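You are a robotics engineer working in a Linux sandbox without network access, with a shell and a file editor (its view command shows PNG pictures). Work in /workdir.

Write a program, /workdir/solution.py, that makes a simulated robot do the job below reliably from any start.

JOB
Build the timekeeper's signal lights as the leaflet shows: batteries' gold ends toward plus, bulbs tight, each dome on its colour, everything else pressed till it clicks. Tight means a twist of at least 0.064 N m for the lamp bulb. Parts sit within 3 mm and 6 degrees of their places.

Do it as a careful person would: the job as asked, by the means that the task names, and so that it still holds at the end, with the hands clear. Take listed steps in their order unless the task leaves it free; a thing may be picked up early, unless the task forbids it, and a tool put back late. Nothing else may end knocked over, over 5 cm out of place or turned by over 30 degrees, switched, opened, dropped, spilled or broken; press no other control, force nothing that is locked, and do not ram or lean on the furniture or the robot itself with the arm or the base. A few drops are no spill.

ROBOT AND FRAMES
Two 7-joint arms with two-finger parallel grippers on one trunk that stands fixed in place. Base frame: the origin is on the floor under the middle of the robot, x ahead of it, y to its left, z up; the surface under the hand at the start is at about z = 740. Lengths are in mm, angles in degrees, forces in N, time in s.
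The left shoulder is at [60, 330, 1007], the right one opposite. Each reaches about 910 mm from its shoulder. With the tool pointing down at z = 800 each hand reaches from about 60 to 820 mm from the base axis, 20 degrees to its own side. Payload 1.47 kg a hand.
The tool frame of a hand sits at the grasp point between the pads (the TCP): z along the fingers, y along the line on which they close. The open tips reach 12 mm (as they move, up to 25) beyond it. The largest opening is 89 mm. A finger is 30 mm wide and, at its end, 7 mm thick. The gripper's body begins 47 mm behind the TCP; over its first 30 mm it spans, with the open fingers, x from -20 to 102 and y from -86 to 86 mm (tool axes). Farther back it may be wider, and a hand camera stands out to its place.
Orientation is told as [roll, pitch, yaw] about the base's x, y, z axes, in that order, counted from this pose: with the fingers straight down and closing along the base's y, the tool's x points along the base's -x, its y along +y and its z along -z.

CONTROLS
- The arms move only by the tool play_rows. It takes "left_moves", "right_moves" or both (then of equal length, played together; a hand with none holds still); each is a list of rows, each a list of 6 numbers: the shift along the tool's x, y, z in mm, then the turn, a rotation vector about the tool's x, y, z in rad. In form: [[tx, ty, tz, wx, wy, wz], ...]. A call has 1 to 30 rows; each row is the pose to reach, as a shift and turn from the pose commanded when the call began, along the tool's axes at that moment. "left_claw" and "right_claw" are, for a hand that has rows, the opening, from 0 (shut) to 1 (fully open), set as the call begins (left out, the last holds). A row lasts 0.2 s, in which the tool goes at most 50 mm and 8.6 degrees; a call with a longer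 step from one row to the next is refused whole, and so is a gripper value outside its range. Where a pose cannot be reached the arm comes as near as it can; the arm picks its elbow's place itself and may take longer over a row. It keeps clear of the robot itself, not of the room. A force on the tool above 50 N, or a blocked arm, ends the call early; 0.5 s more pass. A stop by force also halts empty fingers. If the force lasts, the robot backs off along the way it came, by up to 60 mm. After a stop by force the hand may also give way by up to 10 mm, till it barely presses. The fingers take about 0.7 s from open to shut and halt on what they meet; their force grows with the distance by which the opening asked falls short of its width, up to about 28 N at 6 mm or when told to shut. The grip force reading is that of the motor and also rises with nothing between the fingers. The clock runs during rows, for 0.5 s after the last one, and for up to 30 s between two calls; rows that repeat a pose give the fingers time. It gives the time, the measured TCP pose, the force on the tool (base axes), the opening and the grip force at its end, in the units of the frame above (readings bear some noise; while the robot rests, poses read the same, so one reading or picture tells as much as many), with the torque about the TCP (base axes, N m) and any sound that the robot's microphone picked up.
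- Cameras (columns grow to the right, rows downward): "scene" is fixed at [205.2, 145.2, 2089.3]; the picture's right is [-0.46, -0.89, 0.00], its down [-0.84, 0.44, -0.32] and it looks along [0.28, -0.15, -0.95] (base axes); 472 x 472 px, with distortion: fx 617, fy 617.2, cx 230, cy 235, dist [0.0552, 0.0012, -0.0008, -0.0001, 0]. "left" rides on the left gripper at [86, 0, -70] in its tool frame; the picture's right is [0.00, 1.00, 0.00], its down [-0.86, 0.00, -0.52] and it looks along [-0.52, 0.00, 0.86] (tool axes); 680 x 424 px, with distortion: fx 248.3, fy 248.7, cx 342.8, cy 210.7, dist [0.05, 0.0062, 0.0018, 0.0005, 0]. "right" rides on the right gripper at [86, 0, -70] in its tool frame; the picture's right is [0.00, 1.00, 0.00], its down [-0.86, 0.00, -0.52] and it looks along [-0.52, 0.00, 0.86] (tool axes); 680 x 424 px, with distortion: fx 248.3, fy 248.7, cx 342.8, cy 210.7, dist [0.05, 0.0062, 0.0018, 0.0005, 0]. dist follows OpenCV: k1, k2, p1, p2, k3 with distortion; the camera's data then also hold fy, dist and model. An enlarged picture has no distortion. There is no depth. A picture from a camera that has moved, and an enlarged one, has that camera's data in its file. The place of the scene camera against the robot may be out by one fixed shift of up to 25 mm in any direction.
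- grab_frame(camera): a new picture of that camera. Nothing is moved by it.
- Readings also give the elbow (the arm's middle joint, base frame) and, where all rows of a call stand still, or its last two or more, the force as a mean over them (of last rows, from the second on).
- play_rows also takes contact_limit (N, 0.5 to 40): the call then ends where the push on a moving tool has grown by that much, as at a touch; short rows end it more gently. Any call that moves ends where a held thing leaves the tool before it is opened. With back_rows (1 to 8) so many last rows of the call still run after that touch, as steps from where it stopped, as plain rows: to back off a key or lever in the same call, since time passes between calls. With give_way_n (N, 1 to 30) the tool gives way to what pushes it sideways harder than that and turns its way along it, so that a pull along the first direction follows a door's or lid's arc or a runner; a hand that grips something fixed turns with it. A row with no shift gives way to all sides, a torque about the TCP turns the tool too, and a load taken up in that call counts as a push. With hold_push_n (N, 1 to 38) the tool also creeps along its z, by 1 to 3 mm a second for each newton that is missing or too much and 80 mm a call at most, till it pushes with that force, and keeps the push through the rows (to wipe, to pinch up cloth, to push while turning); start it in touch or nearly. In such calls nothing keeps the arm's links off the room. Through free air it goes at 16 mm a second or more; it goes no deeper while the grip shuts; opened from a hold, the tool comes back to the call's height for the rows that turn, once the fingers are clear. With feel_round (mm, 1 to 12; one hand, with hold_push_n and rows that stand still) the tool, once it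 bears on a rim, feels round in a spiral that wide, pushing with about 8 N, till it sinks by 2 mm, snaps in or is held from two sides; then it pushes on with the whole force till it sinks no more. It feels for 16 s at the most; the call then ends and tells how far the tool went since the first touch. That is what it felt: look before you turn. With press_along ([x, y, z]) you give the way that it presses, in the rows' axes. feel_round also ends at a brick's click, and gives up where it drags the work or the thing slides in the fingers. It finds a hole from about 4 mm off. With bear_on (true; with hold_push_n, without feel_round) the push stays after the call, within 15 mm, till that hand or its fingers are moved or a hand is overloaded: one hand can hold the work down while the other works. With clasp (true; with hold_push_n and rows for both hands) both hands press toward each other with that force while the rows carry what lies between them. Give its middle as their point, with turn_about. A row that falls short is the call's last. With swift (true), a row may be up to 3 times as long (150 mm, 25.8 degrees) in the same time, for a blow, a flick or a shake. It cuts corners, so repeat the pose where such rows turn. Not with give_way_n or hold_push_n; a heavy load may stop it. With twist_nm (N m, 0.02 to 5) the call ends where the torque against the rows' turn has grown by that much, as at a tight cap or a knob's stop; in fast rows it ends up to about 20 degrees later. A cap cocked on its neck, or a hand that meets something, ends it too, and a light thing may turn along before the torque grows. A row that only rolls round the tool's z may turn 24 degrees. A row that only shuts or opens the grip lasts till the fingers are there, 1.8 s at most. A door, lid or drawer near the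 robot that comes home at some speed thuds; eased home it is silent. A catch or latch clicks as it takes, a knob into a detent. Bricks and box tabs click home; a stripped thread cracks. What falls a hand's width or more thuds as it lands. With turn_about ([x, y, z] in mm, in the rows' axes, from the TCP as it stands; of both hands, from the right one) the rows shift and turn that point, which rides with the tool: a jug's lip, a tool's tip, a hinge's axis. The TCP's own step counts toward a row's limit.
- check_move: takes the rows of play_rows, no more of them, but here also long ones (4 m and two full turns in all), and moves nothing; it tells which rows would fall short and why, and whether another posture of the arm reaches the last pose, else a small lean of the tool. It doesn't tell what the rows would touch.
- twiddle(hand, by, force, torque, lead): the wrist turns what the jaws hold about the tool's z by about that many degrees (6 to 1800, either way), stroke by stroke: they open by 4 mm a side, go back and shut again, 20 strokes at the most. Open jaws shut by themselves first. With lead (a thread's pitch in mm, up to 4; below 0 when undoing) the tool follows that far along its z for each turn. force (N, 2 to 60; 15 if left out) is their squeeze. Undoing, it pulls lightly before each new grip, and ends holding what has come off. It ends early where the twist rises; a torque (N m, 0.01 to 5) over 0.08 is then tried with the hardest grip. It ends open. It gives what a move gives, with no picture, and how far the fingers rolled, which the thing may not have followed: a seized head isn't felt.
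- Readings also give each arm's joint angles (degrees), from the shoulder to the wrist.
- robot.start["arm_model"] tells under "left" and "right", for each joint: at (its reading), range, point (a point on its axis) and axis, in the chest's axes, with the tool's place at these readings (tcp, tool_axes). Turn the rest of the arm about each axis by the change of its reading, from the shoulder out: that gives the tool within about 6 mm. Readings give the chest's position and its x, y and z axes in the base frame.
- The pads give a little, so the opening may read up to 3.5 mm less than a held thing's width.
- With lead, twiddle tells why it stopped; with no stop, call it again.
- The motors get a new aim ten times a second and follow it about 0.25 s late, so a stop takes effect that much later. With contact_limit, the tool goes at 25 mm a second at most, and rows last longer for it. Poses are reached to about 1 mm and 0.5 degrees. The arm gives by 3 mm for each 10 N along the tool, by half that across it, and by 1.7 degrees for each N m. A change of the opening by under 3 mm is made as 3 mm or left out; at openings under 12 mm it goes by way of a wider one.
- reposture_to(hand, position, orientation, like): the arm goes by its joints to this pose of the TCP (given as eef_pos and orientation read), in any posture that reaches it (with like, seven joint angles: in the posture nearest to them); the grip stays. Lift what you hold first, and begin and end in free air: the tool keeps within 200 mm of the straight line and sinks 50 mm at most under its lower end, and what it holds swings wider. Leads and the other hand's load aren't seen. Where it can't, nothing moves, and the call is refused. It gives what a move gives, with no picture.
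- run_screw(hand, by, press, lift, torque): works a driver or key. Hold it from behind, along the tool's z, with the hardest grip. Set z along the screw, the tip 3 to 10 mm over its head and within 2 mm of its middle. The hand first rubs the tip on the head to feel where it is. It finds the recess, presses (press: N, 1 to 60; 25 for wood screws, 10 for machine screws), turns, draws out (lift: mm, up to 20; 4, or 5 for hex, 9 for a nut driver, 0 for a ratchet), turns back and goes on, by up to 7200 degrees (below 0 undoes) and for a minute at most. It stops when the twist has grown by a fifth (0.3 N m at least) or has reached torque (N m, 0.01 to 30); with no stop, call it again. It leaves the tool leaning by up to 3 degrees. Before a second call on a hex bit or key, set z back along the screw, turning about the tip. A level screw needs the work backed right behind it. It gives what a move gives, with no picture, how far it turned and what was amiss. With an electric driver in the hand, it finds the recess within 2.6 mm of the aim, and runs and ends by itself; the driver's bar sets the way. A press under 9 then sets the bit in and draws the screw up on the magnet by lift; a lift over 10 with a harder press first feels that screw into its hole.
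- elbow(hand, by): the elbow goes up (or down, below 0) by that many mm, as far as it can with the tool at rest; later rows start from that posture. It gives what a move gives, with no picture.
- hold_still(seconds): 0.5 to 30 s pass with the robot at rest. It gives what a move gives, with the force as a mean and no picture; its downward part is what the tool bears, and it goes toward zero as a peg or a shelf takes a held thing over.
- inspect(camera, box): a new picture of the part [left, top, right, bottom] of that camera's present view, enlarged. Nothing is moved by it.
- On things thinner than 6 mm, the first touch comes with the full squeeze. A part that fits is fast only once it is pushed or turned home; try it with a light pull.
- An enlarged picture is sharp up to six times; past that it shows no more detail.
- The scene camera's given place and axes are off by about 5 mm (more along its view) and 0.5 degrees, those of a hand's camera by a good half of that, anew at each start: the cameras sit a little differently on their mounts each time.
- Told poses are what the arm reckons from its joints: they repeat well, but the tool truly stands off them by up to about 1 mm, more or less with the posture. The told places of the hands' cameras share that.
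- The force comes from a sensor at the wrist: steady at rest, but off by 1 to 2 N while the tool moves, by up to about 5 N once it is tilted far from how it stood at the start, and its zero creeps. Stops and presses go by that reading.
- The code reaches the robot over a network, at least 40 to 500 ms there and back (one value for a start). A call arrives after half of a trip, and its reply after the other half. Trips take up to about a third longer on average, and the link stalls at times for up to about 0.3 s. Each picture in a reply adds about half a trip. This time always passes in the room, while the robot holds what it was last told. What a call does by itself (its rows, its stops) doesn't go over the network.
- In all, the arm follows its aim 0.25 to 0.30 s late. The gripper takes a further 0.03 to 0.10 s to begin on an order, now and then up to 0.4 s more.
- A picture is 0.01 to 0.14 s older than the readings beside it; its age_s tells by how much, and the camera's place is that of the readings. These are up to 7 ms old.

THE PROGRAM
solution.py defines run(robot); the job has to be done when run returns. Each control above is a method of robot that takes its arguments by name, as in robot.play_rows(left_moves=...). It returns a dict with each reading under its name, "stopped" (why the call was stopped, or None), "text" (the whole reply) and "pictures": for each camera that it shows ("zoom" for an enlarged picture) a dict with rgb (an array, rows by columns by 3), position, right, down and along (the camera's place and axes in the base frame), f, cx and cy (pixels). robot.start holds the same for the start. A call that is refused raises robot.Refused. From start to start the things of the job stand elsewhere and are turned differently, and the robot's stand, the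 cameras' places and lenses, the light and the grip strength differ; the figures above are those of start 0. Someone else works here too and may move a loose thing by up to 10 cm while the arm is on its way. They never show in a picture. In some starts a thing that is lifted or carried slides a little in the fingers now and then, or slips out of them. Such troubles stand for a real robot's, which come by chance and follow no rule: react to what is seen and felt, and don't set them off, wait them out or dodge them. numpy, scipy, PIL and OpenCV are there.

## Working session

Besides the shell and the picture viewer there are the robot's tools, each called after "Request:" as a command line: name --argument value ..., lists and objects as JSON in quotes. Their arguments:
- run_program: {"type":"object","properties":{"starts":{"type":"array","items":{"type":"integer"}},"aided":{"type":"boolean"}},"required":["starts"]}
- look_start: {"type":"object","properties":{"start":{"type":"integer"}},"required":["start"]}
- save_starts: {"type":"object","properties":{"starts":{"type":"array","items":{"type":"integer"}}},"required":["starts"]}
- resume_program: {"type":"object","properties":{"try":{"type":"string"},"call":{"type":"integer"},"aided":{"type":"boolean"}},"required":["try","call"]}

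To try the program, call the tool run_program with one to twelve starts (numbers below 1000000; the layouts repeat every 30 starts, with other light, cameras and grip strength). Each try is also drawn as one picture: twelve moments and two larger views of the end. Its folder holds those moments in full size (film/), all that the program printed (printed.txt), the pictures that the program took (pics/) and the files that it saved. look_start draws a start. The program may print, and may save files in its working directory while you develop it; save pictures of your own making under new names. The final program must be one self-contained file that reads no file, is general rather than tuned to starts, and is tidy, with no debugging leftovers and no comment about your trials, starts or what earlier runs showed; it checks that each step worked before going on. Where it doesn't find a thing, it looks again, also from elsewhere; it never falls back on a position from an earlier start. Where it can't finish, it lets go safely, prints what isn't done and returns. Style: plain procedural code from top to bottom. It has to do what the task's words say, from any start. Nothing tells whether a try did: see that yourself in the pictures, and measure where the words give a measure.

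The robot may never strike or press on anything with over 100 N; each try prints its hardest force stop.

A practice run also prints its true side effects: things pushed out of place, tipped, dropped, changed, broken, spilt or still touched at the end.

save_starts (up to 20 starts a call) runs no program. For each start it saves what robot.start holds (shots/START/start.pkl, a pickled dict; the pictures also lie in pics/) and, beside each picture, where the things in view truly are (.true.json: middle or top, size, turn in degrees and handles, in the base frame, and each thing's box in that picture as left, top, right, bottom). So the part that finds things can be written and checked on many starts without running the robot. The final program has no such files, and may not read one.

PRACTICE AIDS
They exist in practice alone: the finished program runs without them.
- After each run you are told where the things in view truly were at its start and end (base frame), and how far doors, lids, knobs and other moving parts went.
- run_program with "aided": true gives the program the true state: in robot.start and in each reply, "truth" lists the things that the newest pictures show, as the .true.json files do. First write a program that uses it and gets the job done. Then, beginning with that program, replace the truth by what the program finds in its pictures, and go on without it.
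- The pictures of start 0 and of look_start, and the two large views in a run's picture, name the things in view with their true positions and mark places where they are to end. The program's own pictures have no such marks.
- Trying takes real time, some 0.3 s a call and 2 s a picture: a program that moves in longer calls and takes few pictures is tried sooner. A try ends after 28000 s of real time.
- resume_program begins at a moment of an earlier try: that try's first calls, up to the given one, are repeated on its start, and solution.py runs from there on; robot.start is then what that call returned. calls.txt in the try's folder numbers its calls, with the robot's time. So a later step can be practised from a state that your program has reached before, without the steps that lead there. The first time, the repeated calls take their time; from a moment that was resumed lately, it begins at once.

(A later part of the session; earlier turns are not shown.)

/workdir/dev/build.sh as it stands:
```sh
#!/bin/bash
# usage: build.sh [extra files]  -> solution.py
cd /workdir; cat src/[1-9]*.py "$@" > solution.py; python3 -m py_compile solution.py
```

View /tmp/hid.png

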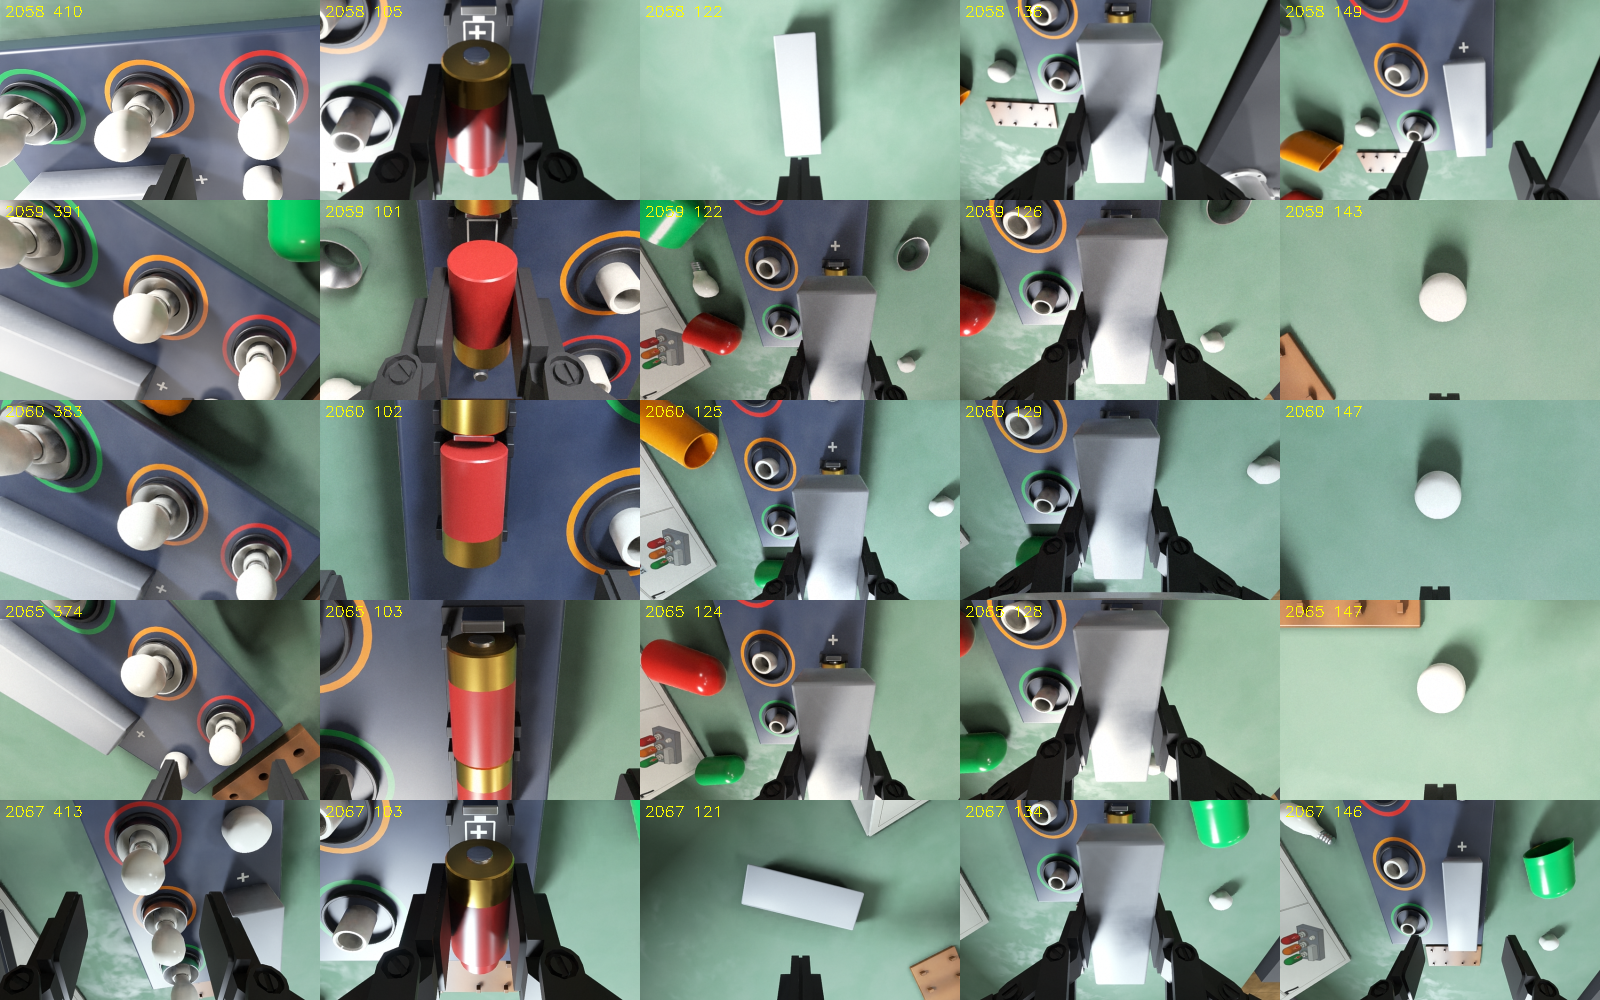

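Request:
run_program --starts '[2070,2071,2072,2073,2074,2075,2076,2077,2078,2079,2080,2081]'

```text
start 2070: the program ran to its end; ended at 1174 s after 514 calls; force stops 0; side effects: none; picture: runs/051_start2070/film.png
truly, at the start (base frame, mm): signal case middle [583.0, -53.0, 769.0], turned -91.0 degrees; lamp reflector middle [682.0, -356.0, 748.0], turned 145.0 degrees; lamp reflector middle [415.0, -102.0, 748.0], turned 172.0 degrees; lamp reflector middle [744.0, -224.0, 748.0], turned 76.0 degrees; thick battery middle [440.0, -11.0, 753.0], turned 57.0 degrees; thick battery middle [358.0, 111.0, 753.0], turned -111.0 degrees; battery cover middle [731.0, 246.0, 756.0], turned -51.0 degrees; lamp bulb middle [418.0, -362.0, 752.0], turned -90.0 degrees; lamp bulb middle [539.0, -407.0, 752.0], turned 72.0 degrees; lamp bulb middle [590.0, -332.0, 752.0], turned -179.0 degrees; green dome middle [730.0, -93.0, 767.0], turned -145.0 degrees; amber dome middle [327.0, -171.0, 767.0], turned -44.0 degrees; red dome middle [585.0, 344.0, 767.0], turned 18.0 degrees; button cap middle [461.0, 251.0, 750.0], turned 151.0 degrees; bulb holder middle [583.0, -257.0, 750.0], turned -90.0 degrees; battery rest middle [548.0, 128.0, 745.0], turned -90.0 degrees
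truly, at the end (base frame, mm): signal case middle [583.0, -53.0, 769.0], turned -91.0 degrees; lamp reflector middle [617.0, -54.0, 786.0], turned 101.0 degrees; lamp reflector middle [616.0, -136.0, 786.0], turned 51.0 degrees; lamp reflector middle [618.0, 29.0, 786.0], turned -88.0 degrees; thick battery middle [540.0, 25.0, 793.0], turned -91.0 degrees; thick battery middle [539.0, -30.0, 793.0], turned -91.0 degrees; battery cover middle [539.0, -2.0, 795.0], turned -91.0 degrees; lamp bulb middle [616.0, -135.0, 809.0], turned -173.0 degrees; lamp bulb middle [617.0, -53.0, 809.0], turned -143.0 degrees; lamp bulb middle [618.0, 29.0, 809.0], turned -142.0 degrees; green dome middle [618.0, 29.0, 812.0], turned 127.0 degrees; amber dome middle [617.0, -53.0, 812.0], turned -46.0 degrees; red dome middle [616.0, -135.0, 812.0], turned -30.0 degrees; button cap middle [538.0, -127.0, 792.0], turned -168.0 degrees; blue club t-shirt middle [438.0, 634.0, 781.0], its own corners (two of the hem, then the upper outer ends) [[302.0, 678.0, 742.0], [438.0, 652.0, 741.0], [352.0, 557.0, 743.0], [368.0, 713.0, 741.0]], the middle of its top edge [578.0, 625.0, 749.0], 13% lying open

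start 2071: the program ran to its end; ended at 1248 s after 533 calls; force stops 0; side effects: none; picture: runs/051_start2071/film.png
truly, at the start (base frame, mm): signal case middle [593.0, -37.0, 769.0], turned 176.0 degrees; lamp reflector middle [506.0, -322.0, 748.0], turned 177.0 degrees; lamp reflector middle [354.0, -168.0, 748.0], turned 118.0 degrees; lamp reflector middle [573.0, -413.0, 748.0], turned 38.0 degrees; thick battery middle [657.0, 126.0, 755.0], turned -72.0 degrees; thick battery middle [393.0, -2.0, 753.0], turned -27.0 degrees; battery cover middle [781.0, 193.0, 756.0], turned -81.0 degrees; lamp bulb middle [423.0, -329.0, 752.0], turned -61.0 degrees; lamp bulb middle [487.0, -170.0, 752.0], turned -40.0 degrees; lamp bulb middle [629.0, -281.0, 752.0], turned -156.0 degrees; green dome middle [792.0, 19.0, 767.0], turned -10.0 degrees; amber dome middle [789.0, -289.0, 767.0], turned 44.0 degrees; red dome middle [669.0, 342.0, 767.0], turned -47.0 degrees; button cap middle [461.0, 178.0, 750.0], turned 120.0 degrees; battery rest middle [609.0, 186.0, 745.0], turned -101.0 degrees; bulb holder middle [633.0, -207.0, 750.0], turned -90.0 degrees
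truly, at the end (base frame, mm): signal case middle [592.0, -38.0, 769.0], turned 176.0 degrees; lamp reflector middle [671.0, -79.0, 786.0], turned 40.0 degrees; lamp reflector middle [508.0, -65.0, 786.0], turned -126.0 degrees; lamp reflector middle [590.0, -72.0, 786.0], turned -11.0 degrees; thick battery middle [618.0, 4.0, 793.0], turned 175.0 degrees; thick battery middle [672.0, 0.0, 793.0], turned 175.0 degrees; battery cover middle [645.0, 2.0, 795.0], turned 175.0 degrees; lamp bulb middle [589.0, -72.0, 809.0], turned -145.0 degrees; lamp bulb middle [671.0, -78.0, 809.0], turned -143.0 degrees; green dome middle [671.0, -78.0, 812.0], turned 175.0 degrees; amber dome middle [589.0, -72.0, 812.0], turned 130.0 degrees; red dome middle [508.0, -66.0, 812.0], turned 146.0 degrees; button cap middle [521.0, 12.0, 792.0], turned -114.0 degrees; blue club t-shirt middle [488.0, 684.0, 781.0], its own corners (two of the hem, then the upper outer ends) [[352.0, 728.0, 742.0], [488.0, 702.0, 741.0], [402.0, 607.0, 743.0], [418.0, 763.0, 741.0]], the middle of its top edge [628.0, 675.0, 749.0], 13% lying open
Setback: the arm stopped on its way: stopped (left hand): the held thing left the tool; the commanded pose is now the measured one

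start 2072: the program ran to its end; ended at 1042 s after 514 calls; force stops 0; side effects: none; picture: runs/051_start2072/film.png
truly, at the start (base frame, mm): signal case middle [573.0, 133.0, 769.0], turned -90.0 degrees; lamp reflector middle [385.0, -41.0, 748.0], turned -87.0 degrees; lamp reflector middle [579.0, -271.0, 748.0], turned 75.0 degrees; lamp reflector middle [675.0, -198.0, 748.0], turned 174.0 degrees; thick battery middle [431.0, 161.0, 753.0], turned 88.0 degrees; thick battery middle [630.0, 318.0, 756.0], turned -179.0 degrees; battery cover middle [494.0, 471.0, 756.0], turned -168.0 degrees; lamp bulb middle [418.0, 71.0, 752.0], turned 130.0 degrees; lamp bulb middle [580.0, -140.0, 752.0], turned 35.0 degrees; lamp bulb middle [727.0, -78.0, 752.0], turned 171.0 degrees; green dome middle [720.0, 155.0, 767.0], turned -2.0 degrees; amber dome middle [709.0, 57.0, 773.0], turned -165.0 degrees; red dome middle [714.0, 248.0, 767.0], turned 117.0 degrees; button cap middle [380.0, 307.0, 750.0], turned -15.0 degrees; bulb holder middle [583.0, -57.0, 750.0], turned -90.0 degrees; battery rest middle [556.0, 346.0, 745.0], turned -93.0 degrees
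truly, at the end (base frame, mm): signal case middle [573.0, 133.0, 769.0], turned -90.0 degrees; lamp reflector middle [607.0, 214.0, 786.0], turned 136.0 degrees; lamp reflector middle [607.0, 51.0, 786.0], turned 104.0 degrees; lamp reflector middle [607.0, 133.0, 786.0], turned -170.0 degrees; thick battery middle [529.0, 210.0, 793.0], turned -90.0 degrees; thick battery middle [529.0, 156.0, 793.0], turned -90.0 degrees; battery cover middle [529.0, 183.0, 795.0], turned 90.0 degrees; lamp bulb middle [607.0, 215.0, 809.0], turned 176.0 degrees; lamp bulb middle [607.0, 133.0, 809.0], turned 173.0 degrees; lamp bulb middle [607.0, 51.0, 809.0], turned -37.0 degrees; green dome middle [607.0, 215.0, 812.0], turned 61.0 degrees; amber dome middle [607.0, 133.0, 812.0], turned 73.0 degrees; red dome middle [607.0, 51.0, 812.0], turned -121.0 degrees; button cap middle [529.0, 58.0, 792.0], turned -158.0 degrees; blue club t-shirt middle [438.0, 834.0, 781.0], its own corners (two of the hem, then the upper outer ends) [[302.0, 878.0, 742.0], [438.0, 852.0, 741.0], [352.0, 757.0, 743.0], [368.0, 913.0, 741.0]], the middle of its top edge [578.0, 825.0, 749.0], 13% lying open; column foot middle [508.0, -792.0, 745.0], turned 180.0 degrees
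Setback: the cover is not between the fingers

start 2073: the program ran to its end; ended at 1156 s after 482 calls; force stops 0; side effects: none; picture: runs/051_start2073/film.png
truly, at the start (base frame, mm): signal case middle [607.0, -18.0, 769.0], turned -84.0 degrees; lamp reflector middle [543.0, -277.0, 748.0], turned 153.0 degrees; lamp reflector middle [758.0, -350.0, 748.0], turned -101.0 degrees; lamp reflector middle [471.0, -256.0, 748.0], turned 44.0 degrees; thick battery middle [459.0, 31.0, 753.0], turned -65.0 degrees; thick battery middle [761.0, 160.0, 753.0], turned 13.0 degrees; battery cover middle [677.0, 397.0, 756.0], turned 168.0 degrees; lamp bulb middle [786.0, 14.0, 752.0], turned -18.0 degrees; lamp bulb middle [446.0, -169.0, 752.0], turned -96.0 degrees; lamp bulb middle [684.0, -267.0, 752.0], turned 55.0 degrees; green dome middle [781.0, -69.0, 773.0], turned -172.0 degrees; amber dome middle [773.0, -177.0, 767.0], turned -77.0 degrees; red dome middle [752.0, 320.0, 767.0], turned 4.0 degrees; button cap middle [548.0, 269.0, 750.0], turned -10.0 degrees; bulb holder middle [633.0, -207.0, 750.0], turned -90.0 degrees; battery rest middle [598.0, 178.0, 745.0], turned -90.0 degrees
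truly, at the end (base frame, mm): signal case middle [607.0, -18.0, 769.0], turned -84.0 degrees; lamp reflector middle [641.0, -15.0, 786.0], turned -64.0 degrees; lamp reflector middle [650.0, -97.0, 786.0], turned -165.0 degrees; lamp reflector middle [633.0, 66.0, 786.0], turned -8.0 degrees; thick battery middle [555.0, 54.0, 793.0], turned -84.0 degrees; thick battery middle [561.0, 0.0, 793.0], turned -84.0 degrees; battery cover middle [558.0, 27.0, 795.0], turned 96.0 degrees; lamp bulb middle [650.0, -96.0, 809.0], turned -134.0 degrees; lamp bulb middle [632.0, 67.0, 809.0], turned -136.0 degrees; lamp bulb middle [641.0, -14.0, 809.0], turned -153.0 degrees; green dome middle [632.0, 67.0, 812.0], turned -152.0 degrees; amber dome middle [641.0, -14.0, 812.0], turned -47.0 degrees; red dome middle [650.0, -96.0, 812.0], turned -149.0 degrees; button cap middle [571.0, -97.0, 792.0], turned -34.0 degrees; blue club t-shirt middle [488.0, 684.0, 781.0], its own corners (two of the hem, then the upper outer ends) [[352.0, 728.0, 742.0], [488.0, 702.0, 741.0], [402.0, 607.0, 743.0], [418.0, 763.0, 741.0]], the middle of its top edge [628.0, 675.0, 749.0], 13% lying open

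start 2074: the program ran to its end; ended at 1020 s after 520 calls; force stops 0; side effects: none; picture: runs/051_start2074/film.png
truly, at the start (base frame, mm): signal case middle [572.0, 19.0, 769.0], turned -92.0 degrees; lamp reflector middle [516.0, -323.0, 748.0], turned 139.0 degrees; lamp reflector middle [480.0, -239.0, 748.0], turned 176.0 degrees; lamp reflector middle [595.0, -341.0, 748.0], turned 66.0 degrees; thick battery middle [363.0, 184.0, 753.0], turned -115.0 degrees; thick battery middle [674.0, 282.0, 753.0], turned 2.0 degrees; battery cover middle [426.0, 422.0, 756.0], turned 147.0 degrees; lamp bulb middle [413.0, -69.0, 752.0], turned 118.0 degrees; lamp bulb middle [383.0, -4.0, 752.0], turned -21.0 degrees; lamp bulb middle [455.0, -97.0, 752.0], turned 94.0 degrees; green dome middle [716.0, 202.0, 767.0], turned 119.0 degrees; amber dome middle [765.0, -228.0, 767.0], turned 172.0 degrees; red dome middle [727.0, 11.0, 767.0], turned 115.0 degrees; button cap middle [358.0, 77.0, 750.0], turned 15.0 degrees; bulb holder middle [583.0, -157.0, 750.0], turned -90.0 degrees; battery rest middle [548.0, 228.0, 745.0], turned -90.0 degrees
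truly, at the end (base frame, mm): signal case middle [572.0, 18.0, 769.0], turned -92.0 degrees; lamp reflector middle [606.0, 17.0, 786.0], turned 153.0 degrees; lamp reflector middle [609.0, 98.0, 786.0], turned 132.0 degrees; lamp reflector middle [602.0, -64.0, 786.0], turned -144.0 degrees; thick battery middle [528.0, 43.0, 793.0], turned -93.0 degrees; thick battery middle [531.0, 97.0, 793.0], turned -92.0 degrees; battery cover middle [530.0, 70.0, 795.0], turned 87.0 degrees; lamp bulb middle [605.0, 17.0, 809.0], turned -133.0 degrees; lamp bulb middle [609.0, 99.0, 809.0], turned -129.0 degrees; lamp bulb middle [602.0, -65.0, 809.0], turned -178.0 degrees; green dome middle [609.0, 99.0, 812.0], turned 43.0 degrees; amber dome middle [605.0, 17.0, 812.0], turned -40.0 degrees; red dome middle [602.0, -65.0, 812.0], turned -166.0 degrees; button cap middle [525.0, -55.0, 792.0], turned -142.0 degrees; blue club t-shirt middle [438.0, 734.0, 781.0], its own corners (two of the hem, then the upper outer ends) [[302.0, 778.0, 742.0], [438.0, 752.0, 741.0], [352.0, 657.0, 743.0], [368.0, 813.0, 741.0]], the middle of its top edge [578.0, 725.0, 749.0], 13% lying open
Setback: the reflector is not between the fingers

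start 2075: the program ran to its end; ended at 1063 s after 529 calls; force stops 0; side effects: none; picture: runs/051_start2075/film.png
truly, at the start (base frame, mm): signal case middle [580.0, 44.0, 769.0], turned -88.0 degrees; lamp reflector middle [291.0, -133.0, 748.0], turned -138.0 degrees; lamp reflector middle [537.0, -254.0, 748.0], turned 9.0 degrees; lamp reflector middle [624.0, -316.0, 748.0], turned 172.0 degrees; thick battery middle [502.0, 348.0, 753.0], turned 87.0 degrees; thick battery middle [663.0, 230.0, 753.0], turned -34.0 degrees; battery cover middle [687.0, 381.0, 756.0], turned 81.0 degrees; lamp bulb middle [401.0, -336.0, 752.0], turned 155.0 degrees; lamp bulb middle [417.0, -105.0, 752.0], turned -111.0 degrees; lamp bulb middle [723.0, -70.0, 752.0], turned 156.0 degrees; green dome middle [383.0, 194.0, 767.0], turned 109.0 degrees; amber dome middle [726.0, -173.0, 767.0], turned -51.0 degrees; red dome middle [721.0, 4.0, 767.0], turned -161.0 degrees; button cap middle [742.0, 243.0, 750.0], turned 144.0 degrees; battery rest middle [548.0, 228.0, 745.0], turned -90.0 degrees; bulb holder middle [583.0, -157.0, 750.0], turned -90.0 degrees
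truly, at the end (base frame, mm): signal case middle [579.0, 44.0, 769.0], turned -88.0 degrees; lamp reflector middle [611.0, 127.0, 786.0], turned -124.0 degrees; lamp reflector middle [617.0, -37.0, 786.0], turned -35.0 degrees; lamp reflector middle [614.0, 44.0, 786.0], turned 166.0 degrees; thick battery middle [535.0, 65.0, 793.0], turned -88.0 degrees; thick battery middle [533.0, 120.0, 793.0], turned -88.0 degrees; battery cover middle [534.0, 92.0, 795.0], turned -88.0 degrees; lamp bulb middle [613.0, 45.0, 809.0], turned -140.0 degrees; lamp bulb middle [616.0, -37.0, 809.0], turned -129.0 degrees; green dome middle [611.0, 127.0, 812.0], turned 61.0 degrees; amber dome middle [613.0, 45.0, 812.0], turned -88.0 degrees; red dome middle [616.0, -37.0, 812.0], turned -110.0 degrees; button cap middle [538.0, -33.0, 792.0], turned 87.0 degrees; blue club t-shirt middle [438.0, 734.0, 781.0], its own corners (two of the hem, then the upper outer ends) [[302.0, 778.0, 742.0], [438.0, 752.0, 741.0], [352.0, 657.0, 743.0], [368.0, 813.0, 741.0]], the middle of its top edge [578.0, 725.0, 749.0], 13% lying open

start 2076: the program ran to its end; ended at 962 s after 479 calls; force stops 0; side effects: none; picture: runs/051_start2076/film.png
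truly, at the start (base frame, mm): signal case middle [596.0, 138.0, 769.0], turned -92.0 degrees; lamp reflector middle [708.0, -100.0, 748.0], turned 14.0 degrees; lamp reflector middle [439.0, 28.0, 748.0], turned 61.0 degrees; lamp reflector middle [569.0, -151.0, 748.0], turned -124.0 degrees; thick battery middle [428.0, 221.0, 753.0], turned -146.0 degrees; thick battery middle [672.0, 344.0, 753.0], turned -155.0 degrees; battery cover middle [691.0, 454.0, 756.0], turned 134.0 degrees; lamp bulb middle [419.0, -131.0, 752.0], turned -172.0 degrees; lamp bulb middle [534.0, -237.0, 752.0], turned 16.0 degrees; lamp bulb middle [734.0, 20.0, 752.0], turned -67.0 degrees; green dome middle [412.0, 124.0, 767.0], turned 29.0 degrees; amber dome middle [742.0, 115.0, 767.0], turned -104.0 degrees; red dome middle [735.0, 251.0, 767.0], turned 112.0 degrees; button cap middle [457.0, 440.0, 750.0], turned -44.0 degrees; battery rest middle [548.0, 328.0, 745.0], turned -90.0 degrees; bulb holder middle [583.0, -57.0, 750.0], turned -90.0 degrees
truly, at the end (base frame, mm): signal case middle [596.0, 138.0, 769.0], turned -92.0 degrees; lamp reflector middle [627.0, 54.0, 786.0], turned 164.0 degrees; lamp reflector middle [632.0, 218.0, 786.0], turned 124.0 degrees; lamp reflector middle [630.0, 136.0, 786.0], turned -106.0 degrees; thick battery middle [554.0, 216.0, 793.0], turned -92.0 degrees; thick battery middle [552.0, 162.0, 793.0], turned -92.0 degrees; battery cover middle [553.0, 189.0, 795.0], turned -92.0 degrees; lamp bulb middle [630.0, 137.0, 809.0], turned 173.0 degrees; green dome middle [632.0, 219.0, 812.0], turned 59.0 degrees; amber dome middle [630.0, 137.0, 812.0], turned -121.0 degrees; red dome middle [627.0, 55.0, 812.0], turned -137.0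 degrees; button cap middle [550.0, 64.0, 792.0], turned -169.0 degrees; blue club t-shirt middle [438.0, 834.0, 781.0], its own corners (two of the hem, then the upper outer ends) [[302.0, 878.0, 742.0], [438.0, 852.0, 741.0], [352.0, 757.0, 743.0], [368.0, 913.0, 741.0]], the middle of its top edge [578.0, 825.0, 749.0], 13% lying open

start 2077: the program ran to its end; ended at 1146 s after 526 calls; force stops 0; side effects: none; picture: runs/051_start2077/film.png
truly, at the start (base frame, mm): signal case middle [598.0, 1.0, 769.0], turned -90.0 degrees; lamp reflector middle [393.0, -304.0, 748.0], turned 87.0 degrees; lamp reflector middle [457.0, -46.0, 748.0], turned 101.0 degrees; lamp reflector middle [780.0, -356.0, 748.0], turned -96.0 degrees; thick battery middle [700.0, 228.0, 753.0], turned 175.0 degrees; thick battery middle [422.0, 155.0, 753.0], turned -126.0 degrees; battery cover middle [719.0, 337.0, 756.0], turned 68.0 degrees; lamp bulb middle [767.0, -182.0, 752.0], turned -128.0 degrees; lamp bulb middle [440.0, 76.0, 752.0], turned 48.0 degrees; lamp bulb middle [693.0, -312.0, 752.0], turned -4.0 degrees; green dome middle [754.0, 151.0, 767.0], turned -29.0 degrees; amber dome middle [464.0, -188.0, 767.0], turned -60.0 degrees; red dome middle [738.0, -86.0, 767.0], turned -167.0 degrees; button cap middle [427.0, 296.0, 750.0], turned -100.0 degrees; battery rest middle [598.0, 178.0, 745.0], turned -90.0 degrees; bulb holder middle [633.0, -207.0, 750.0], turned -90.0 degrees
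truly, at the end (base frame, mm): signal case middle [598.0, 1.0, 769.0], turned -90.0 degrees; lamp reflector middle [632.0, 1.0, 786.0], turned 14.0 degrees; lamp reflector middle [632.0, 84.0, 786.0], turned 45.0 degrees; lamp reflector middle [632.0, -81.0, 786.0], turned 47.0 degrees; thick battery middle [554.0, 79.0, 793.0], turned -91.0 degrees; thick battery middle [554.0, 24.0, 793.0], turned -90.0 degrees; battery cover middle [554.0, 52.0, 795.0], turned 90.0 degrees; lamp bulb middle [632.0, -81.0, 809.0], turned -134.0 degrees; lamp bulb middle [632.0, 83.0, 809.0], turned 176.0 degrees; lamp bulb middle [632.0, 1.0, 809.0], turned 113.0 degrees; green dome middle [632.0, 83.0, 812.0], turned 60.0 degrees; amber dome middle [632.0, 1.0, 812.0], turned -103.0 degrees; red dome middle [632.0, -81.0, 812.0], turned -143.0 degrees; button cap middle [554.0, -73.0, 792.0], turned -74.0 degrees; blue club t-shirt middle [488.0, 684.0, 781.0], its own corners (two of the hem, then the upper outer ends) [[352.0, 728.0, 742.0], [488.0, 702.0, 741.0], [402.0, 607.0, 743.0], [418.0, 763.0, 741.0]], the middle of its top edge [628.0, 675.0, 749.0], 13% lying open

start 2078: the program ran to its end; ended at 992 s after 488 calls; force stops 0; side effects: none; picture: runs/051_start2078/film.png
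truly, at the start (base frame, mm): signal case middle [562.0, 177.0, 769.0], turned -178.0 degrees; lamp reflector middle [619.0, -144.0, 748.0], turned 84.0 degrees; lamp reflector middle [666.0, -214.0, 748.0], turned 80.0 degrees; lamp reflector middle [546.0, -156.0, 748.0], turned -23.0 degrees; thick battery middle [568.0, 62.0, 753.0], turned 170.0 degrees; thick battery middle [696.0, 492.0, 753.0], turned -7.0 degrees; battery cover middle [586.0, 520.0, 756.0], turned -71.0 degrees; lamp bulb middle [760.0, -137.0, 752.0], turned -11.0 degrees; lamp bulb middle [765.0, -55.0, 752.0], turned 131.0 degrees; lamp bulb middle [546.0, -250.0, 752.0], turned 136.0 degrees; green dome middle [434.0, 23.0, 767.0], turned -73.0 degrees; amber dome middle [654.0, 33.0, 767.0], turned 57.0 degrees; red dome middle [795.0, 368.0, 767.0], turned -5.0 degrees; button cap middle [659.0, 417.0, 750.0], turned 75.0 degrees; bulb holder middle [633.0, -57.0, 750.0], turned -90.0 degrees; battery rest middle [598.0, 328.0, 745.0], turned -90.0 degrees
truly, at the end (base frame, mm): signal case middle [562.0, 176.0, 769.0], turned -178.0 degrees; lamp reflector middle [563.0, 142.0, 786.0], turned -58.0 degrees; lamp reflector middle [482.0, 139.0, 786.0], turned -34.0 degrees; lamp reflector middle [645.0, 144.0, 786.0], turned -95.0 degrees; thick battery middle [638.0, 223.0, 793.0], turned -178.0 degrees; thick battery middle [583.0, 221.0, 793.0], turned -178.0 degrees; battery cover middle [611.0, 222.0, 795.0], turned -178.0 degrees; lamp bulb middle [563.0, 142.0, 809.0], turned -178.0 degrees; lamp bulb middle [645.0, 145.0, 809.0], turned -138.0 degrees; green dome middle [645.0, 145.0, 812.0], turned -73.0 degrees; amber dome middle [563.0, 142.0, 812.0], turned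 -134.0 degrees; red dome middle [481.0, 140.0, 812.0], turned -118.0 degrees; button cap middle [486.0, 218.0, 792.0], turned 121.0 degrees; blue club t-shirt middle [488.0, 834.0, 781.0], its own corners (two of the hem, then the upper outer ends) [[352.0, 878.0, 742.0], [488.0, 852.0, 741.0], [402.0, 757.0, 743.0], [418.0, 913.0, 741.0]], the middle of its top edge [628.0, 825.0, 749.0], 13% lying open

start 2079: the program ran to its end; ended at 1227 s after 586 calls; force stops 0; side effects: none; picture: runs/051_start2079/film.png
truly, at the start (base frame, mm): signal case middle [673.0, 83.0, 769.0], turned -90.0 degrees; lamp reflector middle [555.0, -49.0, 748.0], turned 83.0 degrees; lamp reflector middle [811.0, 21.0, 748.0], turned 80.0 degrees; lamp reflector middle [639.0, -276.0, 748.0], turned 150.0 degrees; thick battery middle [598.0, 473.0, 753.0], turned 123.0 degrees; thick battery middle [513.0, 249.0, 753.0], turned 161.0 degrees; battery cover middle [665.0, 378.0, 756.0], turned 20.0 degrees; lamp bulb middle [529.0, 141.0, 752.0], turned 145.0 degrees; lamp bulb middle [822.0, -78.0, 752.0], turned -68.0 degrees; lamp bulb middle [488.0, -157.0, 752.0], turned -157.0 degrees; green dome middle [454.0, 85.0, 767.0], turned 86.0 degrees; amber dome middle [751.0, -244.0, 767.0], turned 166.0 degrees; red dome middle [915.0, 339.0, 767.0], turned -174.0 degrees; button cap middle [752.0, 302.0, 750.0], turned -5.0 degrees; bulb holder middle [683.0, -107.0, 750.0], turned -90.0 degrees; battery rest middle [648.0, 278.0, 745.0], turned -90.0 degrees
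truly, at the end (base frame, mm): signal case middle [673.0, 83.0, 769.0], turned -90.0 degrees; lamp reflector middle [708.0, 164.0, 786.0], turned 116.0 degrees; lamp reflector middle [707.0, 1.0, 786.0], turned 77.0 degrees; lamp reflector middle [708.0, 83.0, 786.0], turned -177.0 degrees; thick battery middle [629.0, 160.0, 793.0], turned -90.0 degrees; thick battery middle [629.0, 105.0, 793.0], turned -90.0 degrees; battery cover middle [629.0, 133.0, 795.0], turned -90.0 degrees; lamp bulb middle [707.0, 83.0, 809.0], turned -130.0 degrees; lamp bulb middle [707.0, 165.0, 809.0], turned 163.0 degrees; green dome middle [707.0, 165.0, 812.0], turned 74.0 degrees; amber dome middle [707.0, 83.0, 812.0], turned -113.0 degrees; red dome middle [707.0, 1.0, 812.0], turned -144.0 degrees; button cap middle [629.0, 8.0, 792.0], turned -153.0 degrees; blue club t-shirt middle [538.0, 784.0, 781.0], its own corners (two of the hem, then the upper outer ends) [[402.0, 828.0, 742.0], [538.0, 802.0, 741.0], [452.0, 707.0, 743.0], [468.0, 863.0, 741.0]], the middle of its top edge [678.0, 775.0, 749.0], 13% lying open

start 2080: the program ran to its end; ended at 963 s after 480 calls; force stops 0; side effects: none; picture: runs/051_start2080/film.png
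truly, at the start (base frame, mm): signal case middle [590.0, 42.0, 769.0], turned -91.0 degrees; lamp reflector middle [788.0, -304.0, 748.0], turned 94.0 degrees; lamp reflector middle [552.0, -323.0, 748.0], turned -147.0 degrees; lamp reflector middle [727.0, -173.0, 748.0], turned 110.0 degrees; thick battery middle [409.0, 249.0, 753.0], turned -39.0 degrees; thick battery middle [412.0, 22.0, 753.0], turned 55.0 degrees; battery cover middle [628.0, 326.0, 756.0], turned -9.0 degrees; lamp bulb middle [421.0, -86.0, 752.0], turned 20.0 degrees; lamp bulb middle [439.0, -165.0, 752.0], turned 74.0 degrees; lamp bulb middle [603.0, -237.0, 752.0], turned 47.0 degrees; green dome middle [740.0, 11.0, 767.0], turned 13.0 degrees; amber dome middle [743.0, 154.0, 767.0], turned -94.0 degrees; red dome middle [370.0, 145.0, 767.0], turned 16.0 degrees; button cap middle [513.0, 338.0, 750.0], turned 145.0 degrees; bulb holder middle [583.0, -157.0, 750.0], turned -90.0 degrees; battery rest middle [548.0, 228.0, 745.0], turned -90.0 degrees
truly, at the end (base frame, mm): signal case middle [590.0, 42.0, 769.0], turned -91.0 degrees; lamp reflector middle [624.0, 125.0, 786.0], turned 141.0 degrees; lamp reflector middle [623.0, -40.0, 786.0], turned 77.0 degrees; lamp reflector middle [624.0, 42.0, 786.0], turned -86.0 degrees; thick battery middle [546.0, 66.0, 793.0], turned -90.0 degrees; thick battery middle [546.0, 120.0, 793.0], turned -90.0 degrees; battery cover middle [546.0, 93.0, 795.0], turned -90.0 degrees; lamp bulb middle [623.0, -40.0, 809.0], turned -124.0 degrees; lamp bulb middle [624.0, 42.0, 809.0], turned -144.0 degrees; lamp bulb middle [625.0, 124.0, 809.0], turned -124.0 degrees; green dome middle [625.0, 124.0, 812.0], turned 58.0 degrees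; amber dome middle [624.0, 42.0, 812.0], turned -105.0 degrees; red dome middle [623.0, -40.0, 812.0], turned -151.0 degrees; button cap middle [545.0, -32.0, 792.0], turned -51.0 degrees; blue club t-shirt middle [438.0, 734.0, 781.0], its own corners (two of the hem, then the upper outer ends) [[302.0, 778.0, 742.0], [438.0, 752.0, 741.0], [352.0, 657.0, 743.0], [368.0, 813.0, 741.0]], the middle of its top edge [578.0, 725.0, 749.0], 13% lying open

start 2081: the program ran to its end; ended at 1135 s after 484 calls; force stops 1, the hardest at 54 N; side effects: none; picture: runs/051_start2081/film.png
truly, at the start (base frame, mm): signal case middle [638.0, 43.0, 769.0], turned -91.0 degrees; lamp reflector middle [615.0, -300.0, 748.0], turned 66.0 degrees; lamp reflector middle [709.0, -345.0, 748.0], turned -39.0 degrees; lamp reflector middle [791.0, -86.0, 748.0], turned 129.0 degrees; thick battery middle [544.0, 321.0, 753.0], turned 180.0 degrees; thick battery middle [791.0, 116.0, 753.0], turned 170.0 degrees; battery cover middle [761.0, 315.0, 756.0], turned -27.0 degrees; lamp bulb middle [490.0, -145.0, 752.0], turned 115.0 degrees; lamp bulb middle [382.0, -97.0, 752.0], turned -19.0 degrees; lamp bulb middle [501.0, 118.0, 752.0], turned -89.0 degrees; green dome middle [782.0, -182.0, 767.0], turned 130.0 degrees; amber dome middle [400.0, 18.0, 767.0], turned 64.0 degrees; red dome middle [624.0, 436.0, 767.0], turned 161.0 degrees; button cap middle [470.0, 206.0, 750.0], turned 76.0 degrees; battery rest middle [609.0, 260.0, 745.0], turned -71.0 degrees; bulb holder middle [633.0, -157.0, 750.0], turned -90.0 degrees
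truly, at the end (base frame, mm): signal case middle [635.0, 44.0, 769.0], turned -92.0 degrees; lamp reflector middle [666.0, -40.0, 786.0], turned 111.0 degrees; thick battery middle [594.0, 123.0, 793.0], turned -92.0 degrees; battery cover middle [593.0, 95.0, 795.0], turned -92.0 degrees; lamp bulb middle [672.0, 124.0, 809.0], turned 168.0 degrees; green dome middle [672.0, 124.0, 812.0], turned 169.0 degrees; amber dome middle [669.0, 42.0, 812.0], turned -123.0 degrees; red dome middle [665.0, -40.0, 812.0], turned -141.0 degrees; button cap middle [588.0, -29.0, 792.0], turned -65.0 degrees; blue club t-shirt middle [488.0, 734.0, 781.0], its own corners (two of the hem, then the upper outer ends) [[352.0, 778.0, 742.0], [488.0, 752.0, 741.0], [402.0, 657.0, 743.0], [418.0, 813.0, 741.0]], the middle of its top edge [628.0, 725.0, 749.0], 13% lying open
```

```bash
cd /workdir; sed -i 's/x/x/' /tmp/t.py; cat > /tmp/t.py <<'E'
import glob,cv2,numpy as np
ims=[]
for r in sorted(glob.glob('/workdir/runs/051_*')):
    F=sorted(glob.glob(r+'/film/*'))
    im=cv2.resize(cv2.imread(F[-1]),(330,330),interpolation=cv2.INTER_AREA)
    cv2.putText(im,r[-4:],(4,18),0,0.6,(0,255,255),2); ims.append(im)
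cv2.imwrite('/tmp/end051.png',np.vstack([np.hstack(ims[i:i+4]) for i in (0,4,8)]))
E
python /tmp/t.py; for r in runs/051*; do echo -n "$(grep -c twiddle $r/calls.txt) "; done; echo; awk '{print $1,$2,$4,$5,$6,$7,$8}' runs/051_start2081/calls.txt | awk 'NF>3' | head; ls runs/051_start2081; grep -n -i "stop\|force" runs/051_start2081/calls.txt | head; diff <(awk '{print $4}' runs/051_start2081/calls.txt) <(awk '{print $4}' runs/048_start2051/calls.txt) | head -40
```

```text
3 3 3 3 3 3 3 3 3 3 3 3 
calls.txt
film
film.png
pics
printed.txt
solution.py
9a10
> play_rows
18a20
> play_rows
34d35
< play_rows
39d39
< play_rows
81a82
> play_rows
89a91
> play_rows
112d113
< play_rows
144a146
> play_rows
154,156d155
< reposture_to
< play_rows
< reposture_to
161a161,163
> play_rows
> reposture_to
> reposture_to
168a171
> play_rows
209d211
< reposture_to
218d219
< play_rows
277a279
> play_rows
356a359
> play_rows
400a404
> play_rows
463,464d466
< play_rows
< play_rows
472d473
```

View /tmp/end051.png

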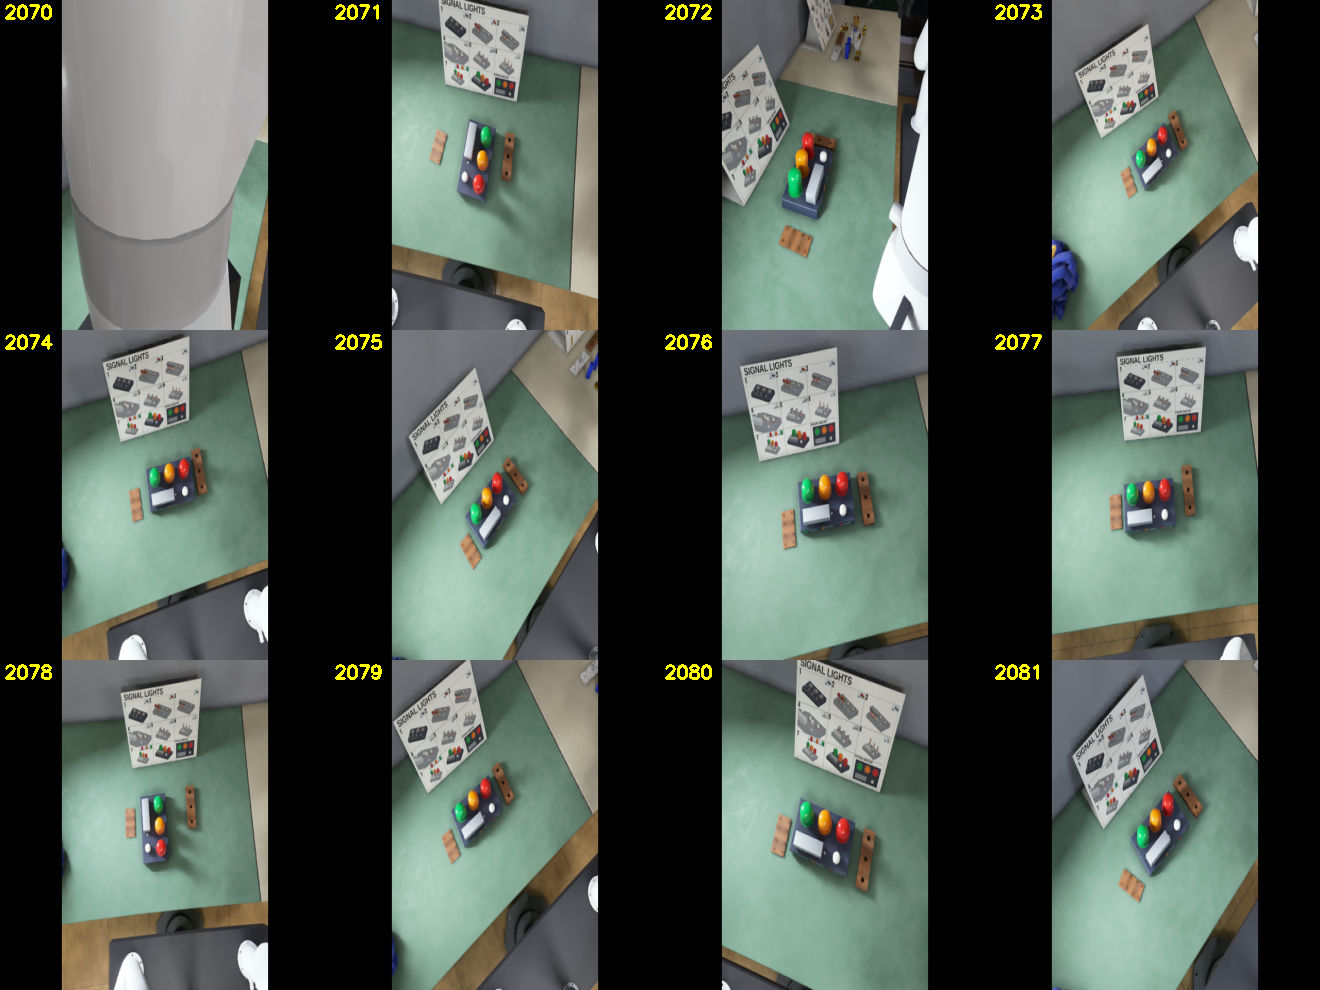

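```bash
cd /workdir; cp solution.py dev/solution_final.py; md5sum dev/solution_final.py; dev/build.sh dev/hook.py; grep -h "passed its limit" runs/0[2-4]*/log.txt | grep "^  #" | cut -c1-260 | head -20
```

```text
daae399369d0e5a2a45b707f9f3bb025  dev/solution_final.py
  #245 459s <module>/press_home play l [597.1  94.  835. ] F[-1.7 -1.2  2.1] op 0.0 {'hold_push_n': 20} ['heard: snap', 'stopped in row 4 (left hand): the force on the tool passed its limit at 52 N (the readings are from after the '] J21,30,2,97,-1,52,-65
  #719 1781s bring/set_in_seat play l [636.9  70.8 836.2] F[-0.5  1.6  1.8] op 40.8 {'hold_push_n': 12, 'feel_round': 4} ['the left tool went since the first touch: [2.5, 4.5, 0.0]', 'stopped in row 5 (left hand): the force on the tool passed its limit at 50 N
  #177 447s drag_clear/stroke play l [595.2 101.7 828.1] F[-0.1  0.1  0. ] op 0.0 {'contact_limit': 8} ['stopped in row 4 (left hand): the force on the tool passed its limit at 50 N (the readings are from after the '] J20,30,2,99,-1,50,-65
  #1484 3701s drag_clear/stroke play l [700.3 -15.5 815.8] F[-0.2 -0.1  2.3] op 0.0 {'contact_limit': 8} ['stopped in row 4 (left hand): the force on the tool passed its limit at 50 N (the readings are from after the '] J27,55,0,60,-1,55,-75
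  #1041 3063s bring/set_in_seat play r [612.8 -19.4 832.5] F[ 0.4 -1.   2.4] op 40.5 {'hold_push_n': 12, 'feel_round': 4} ['the right tool went since the first touch: [1.6, 0.9, -1.0]', 'stopped in row 5 (right hand): the force on the tool passed its limit at 
  #1050 3077s bring/set_in_seat play r [611.9 -20.7 832.5] F[ 1.1 -1.2  2.9] op 40.5 {'hold_push_n': 12, 'feel_round': 4} ['the right tool went since the first touch: [0.3, -0.5, -0.2]', 'stopped in row 5 (right hand): the force on the tool passed its limit at
  #862 1991s drag_clear/stroke play r [674.3 -34.8 812.3] F[ 0.1 -0.5  1.1] op 0.0 {'contact_limit': 8} ['stopped in row 14 (right hand): the force on the tool passed its limit at 50 N (the readings are from after th'] J25,52,0,64,0,63,40
```

Request:
run_program --starts '[2081,2071]' --aided true

```text
start 2081: the program ran to its end; ended at 1133 s after 491 calls; force stops 0; side effects: none; picture: runs/052_start2081/film.png
truly, at the start (base frame, mm): signal case middle [638.0, 43.0, 769.0], turned -91.0 degrees; lamp reflector middle [615.0, -300.0, 748.0], turned 66.0 degrees; lamp reflector middle [709.0, -345.0, 748.0], turned -39.0 degrees; lamp reflector middle [791.0, -86.0, 748.0], turned 129.0 degrees; thick battery middle [544.0, 321.0, 753.0], turned 180.0 degrees; thick battery middle [791.0, 116.0, 753.0], turned 170.0 degrees; battery cover middle [761.0, 315.0, 756.0], turned -27.0 degrees; lamp bulb middle [490.0, -145.0, 752.0], turned 115.0 degrees; lamp bulb middle [382.0, -97.0, 752.0], turned -19.0 degrees; lamp bulb middle [501.0, 118.0, 752.0], turned -89.0 degrees; green dome middle [782.0, -182.0, 767.0], turned 130.0 degrees; amber dome middle [400.0, 18.0, 767.0], turned 64.0 degrees; red dome middle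 [624.0, 436.0, 767.0], turned 161.0 degrees; button cap middle [470.0, 206.0, 750.0], turned 76.0 degrees; battery rest middle [609.0, 260.0, 745.0], turned -71.0 degrees; bulb holder middle [633.0, -157.0, 750.0], turned -90.0 degrees
truly, at the end (base frame, mm): signal case middle [638.0, 44.0, 769.0], turned -91.0 degrees; lamp reflector middle [670.0, -40.0, 786.0], turned 114.0 degrees; thick battery middle [595.0, 122.0, 793.0], turned -91.0 degrees; battery cover middle [595.0, 94.0, 795.0], turned -91.0 degrees; lamp bulb middle [673.0, 125.0, 809.0], turned 171.0 degrees; green dome middle [673.0, 125.0, 812.0], turned 171.0 degrees; amber dome middle [672.0, 43.0, 812.0], turned -122.0 degrees; red dome middle [670.0, -39.0, 812.0], turned -137.0 degrees; button cap middle [592.0, -31.0, 792.0], turned -64.0 degrees; blue club t-shirt middle [488.0, 734.0, 781.0], its own corners (two of the hem, then the upper outer ends) [[352.0, 778.0, 742.0], [488.0, 752.0, 741.0], [402.0, 657.0, 743.0], [418.0, 813.0, 741.0]], the middle of its top edge [628.0, 725.0, 749.0], 13% lying open
[0/40] Setback: the battery is not between the fingers
[12/488] end clock 1133 real 1188

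start 2071: the program ran to its end; ended at 1250 s after 544 calls; force stops 0; side effects: sl cradle was pushed out of place; picture: runs/052_start2071/film.png
truly, at the start (base frame, mm): signal case middle [593.0, -37.0, 769.0], turned 176.0 degrees; lamp reflector middle [506.0, -322.0, 748.0], turned 177.0 degrees; lamp reflector middle [354.0, -168.0, 748.0], turned 118.0 degrees; lamp reflector middle [573.0, -413.0, 748.0], turned 38.0 degrees; thick battery middle [657.0, 126.0, 755.0], turned -72.0 degrees; thick battery middle [393.0, -2.0, 753.0], turned -27.0 degrees; battery cover middle [781.0, 193.0, 756.0], turned -81.0 degrees; lamp bulb middle [423.0, -329.0, 752.0], turned -61.0 degrees; lamp bulb middle [487.0, -170.0, 752.0], turned -40.0 degrees; lamp bulb middle [629.0, -281.0, 752.0], turned -156.0 degrees; green dome middle [792.0, 19.0, 767.0], turned -10.0 degrees; amber dome middle [789.0, -289.0, 767.0], turned 44.0 degrees; red dome middle [669.0, 342.0, 767.0], turned -47.0 degrees; button cap middle [461.0, 178.0, 750.0], turned 120.0 degrees; battery rest middle [609.0, 186.0, 745.0], turned -101.0 degrees; bulb holder middle [633.0, -207.0, 750.0], turned -90.0 degrees
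truly, at the end (base frame, mm): signal case middle [593.0, -37.0, 769.0], turned 176.0 degrees; lamp reflector middle [672.0, -78.0, 786.0], turned 56.0 degrees; lamp reflector middle [508.0, -66.0, 786.0], turned -36.0 degrees; lamp reflector middle [591.0, -72.0, 786.0], turned -133.0 degrees; thick battery middle [618.0, 5.0, 793.0], turned 176.0 degrees; thick battery middle [673.0, 1.0, 793.0], turned 176.0 degrees; battery cover middle [646.0, 3.0, 795.0], turned -4.0 degrees; lamp bulb middle [590.0, -71.0, 809.0], turned -149.0 degrees; lamp bulb middle [672.0, -77.0, 809.0], turned -149.0 degrees; green dome middle [672.0, -77.0, 812.0], turned 177.0 degrees; amber dome middle [590.0, -71.0, 812.0], turned 130.0 degrees; red dome middle [509.0, -66.0, 812.0], turned 145.0 degrees; button cap middle [521.0, 12.0, 792.0], turned 6.0 degrees; blue club t-shirt middle [488.0, 684.0, 781.0], its own corners (two of the hem, then the upper outer ends) [[352.0, 728.0, 742.0], [488.0, 702.0, 741.0], [402.0, 607.0, 743.0], [418.0, 763.0, 741.0]], the middle of its top edge [628.0, 675.0, 749.0], 13% lying open
[1/99] Setback: the arm stopped on its way: stopped (left hand): the held thing left the tool; the commanded pose is now the measured one
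[12/539] end clock 1250 real 1334
```

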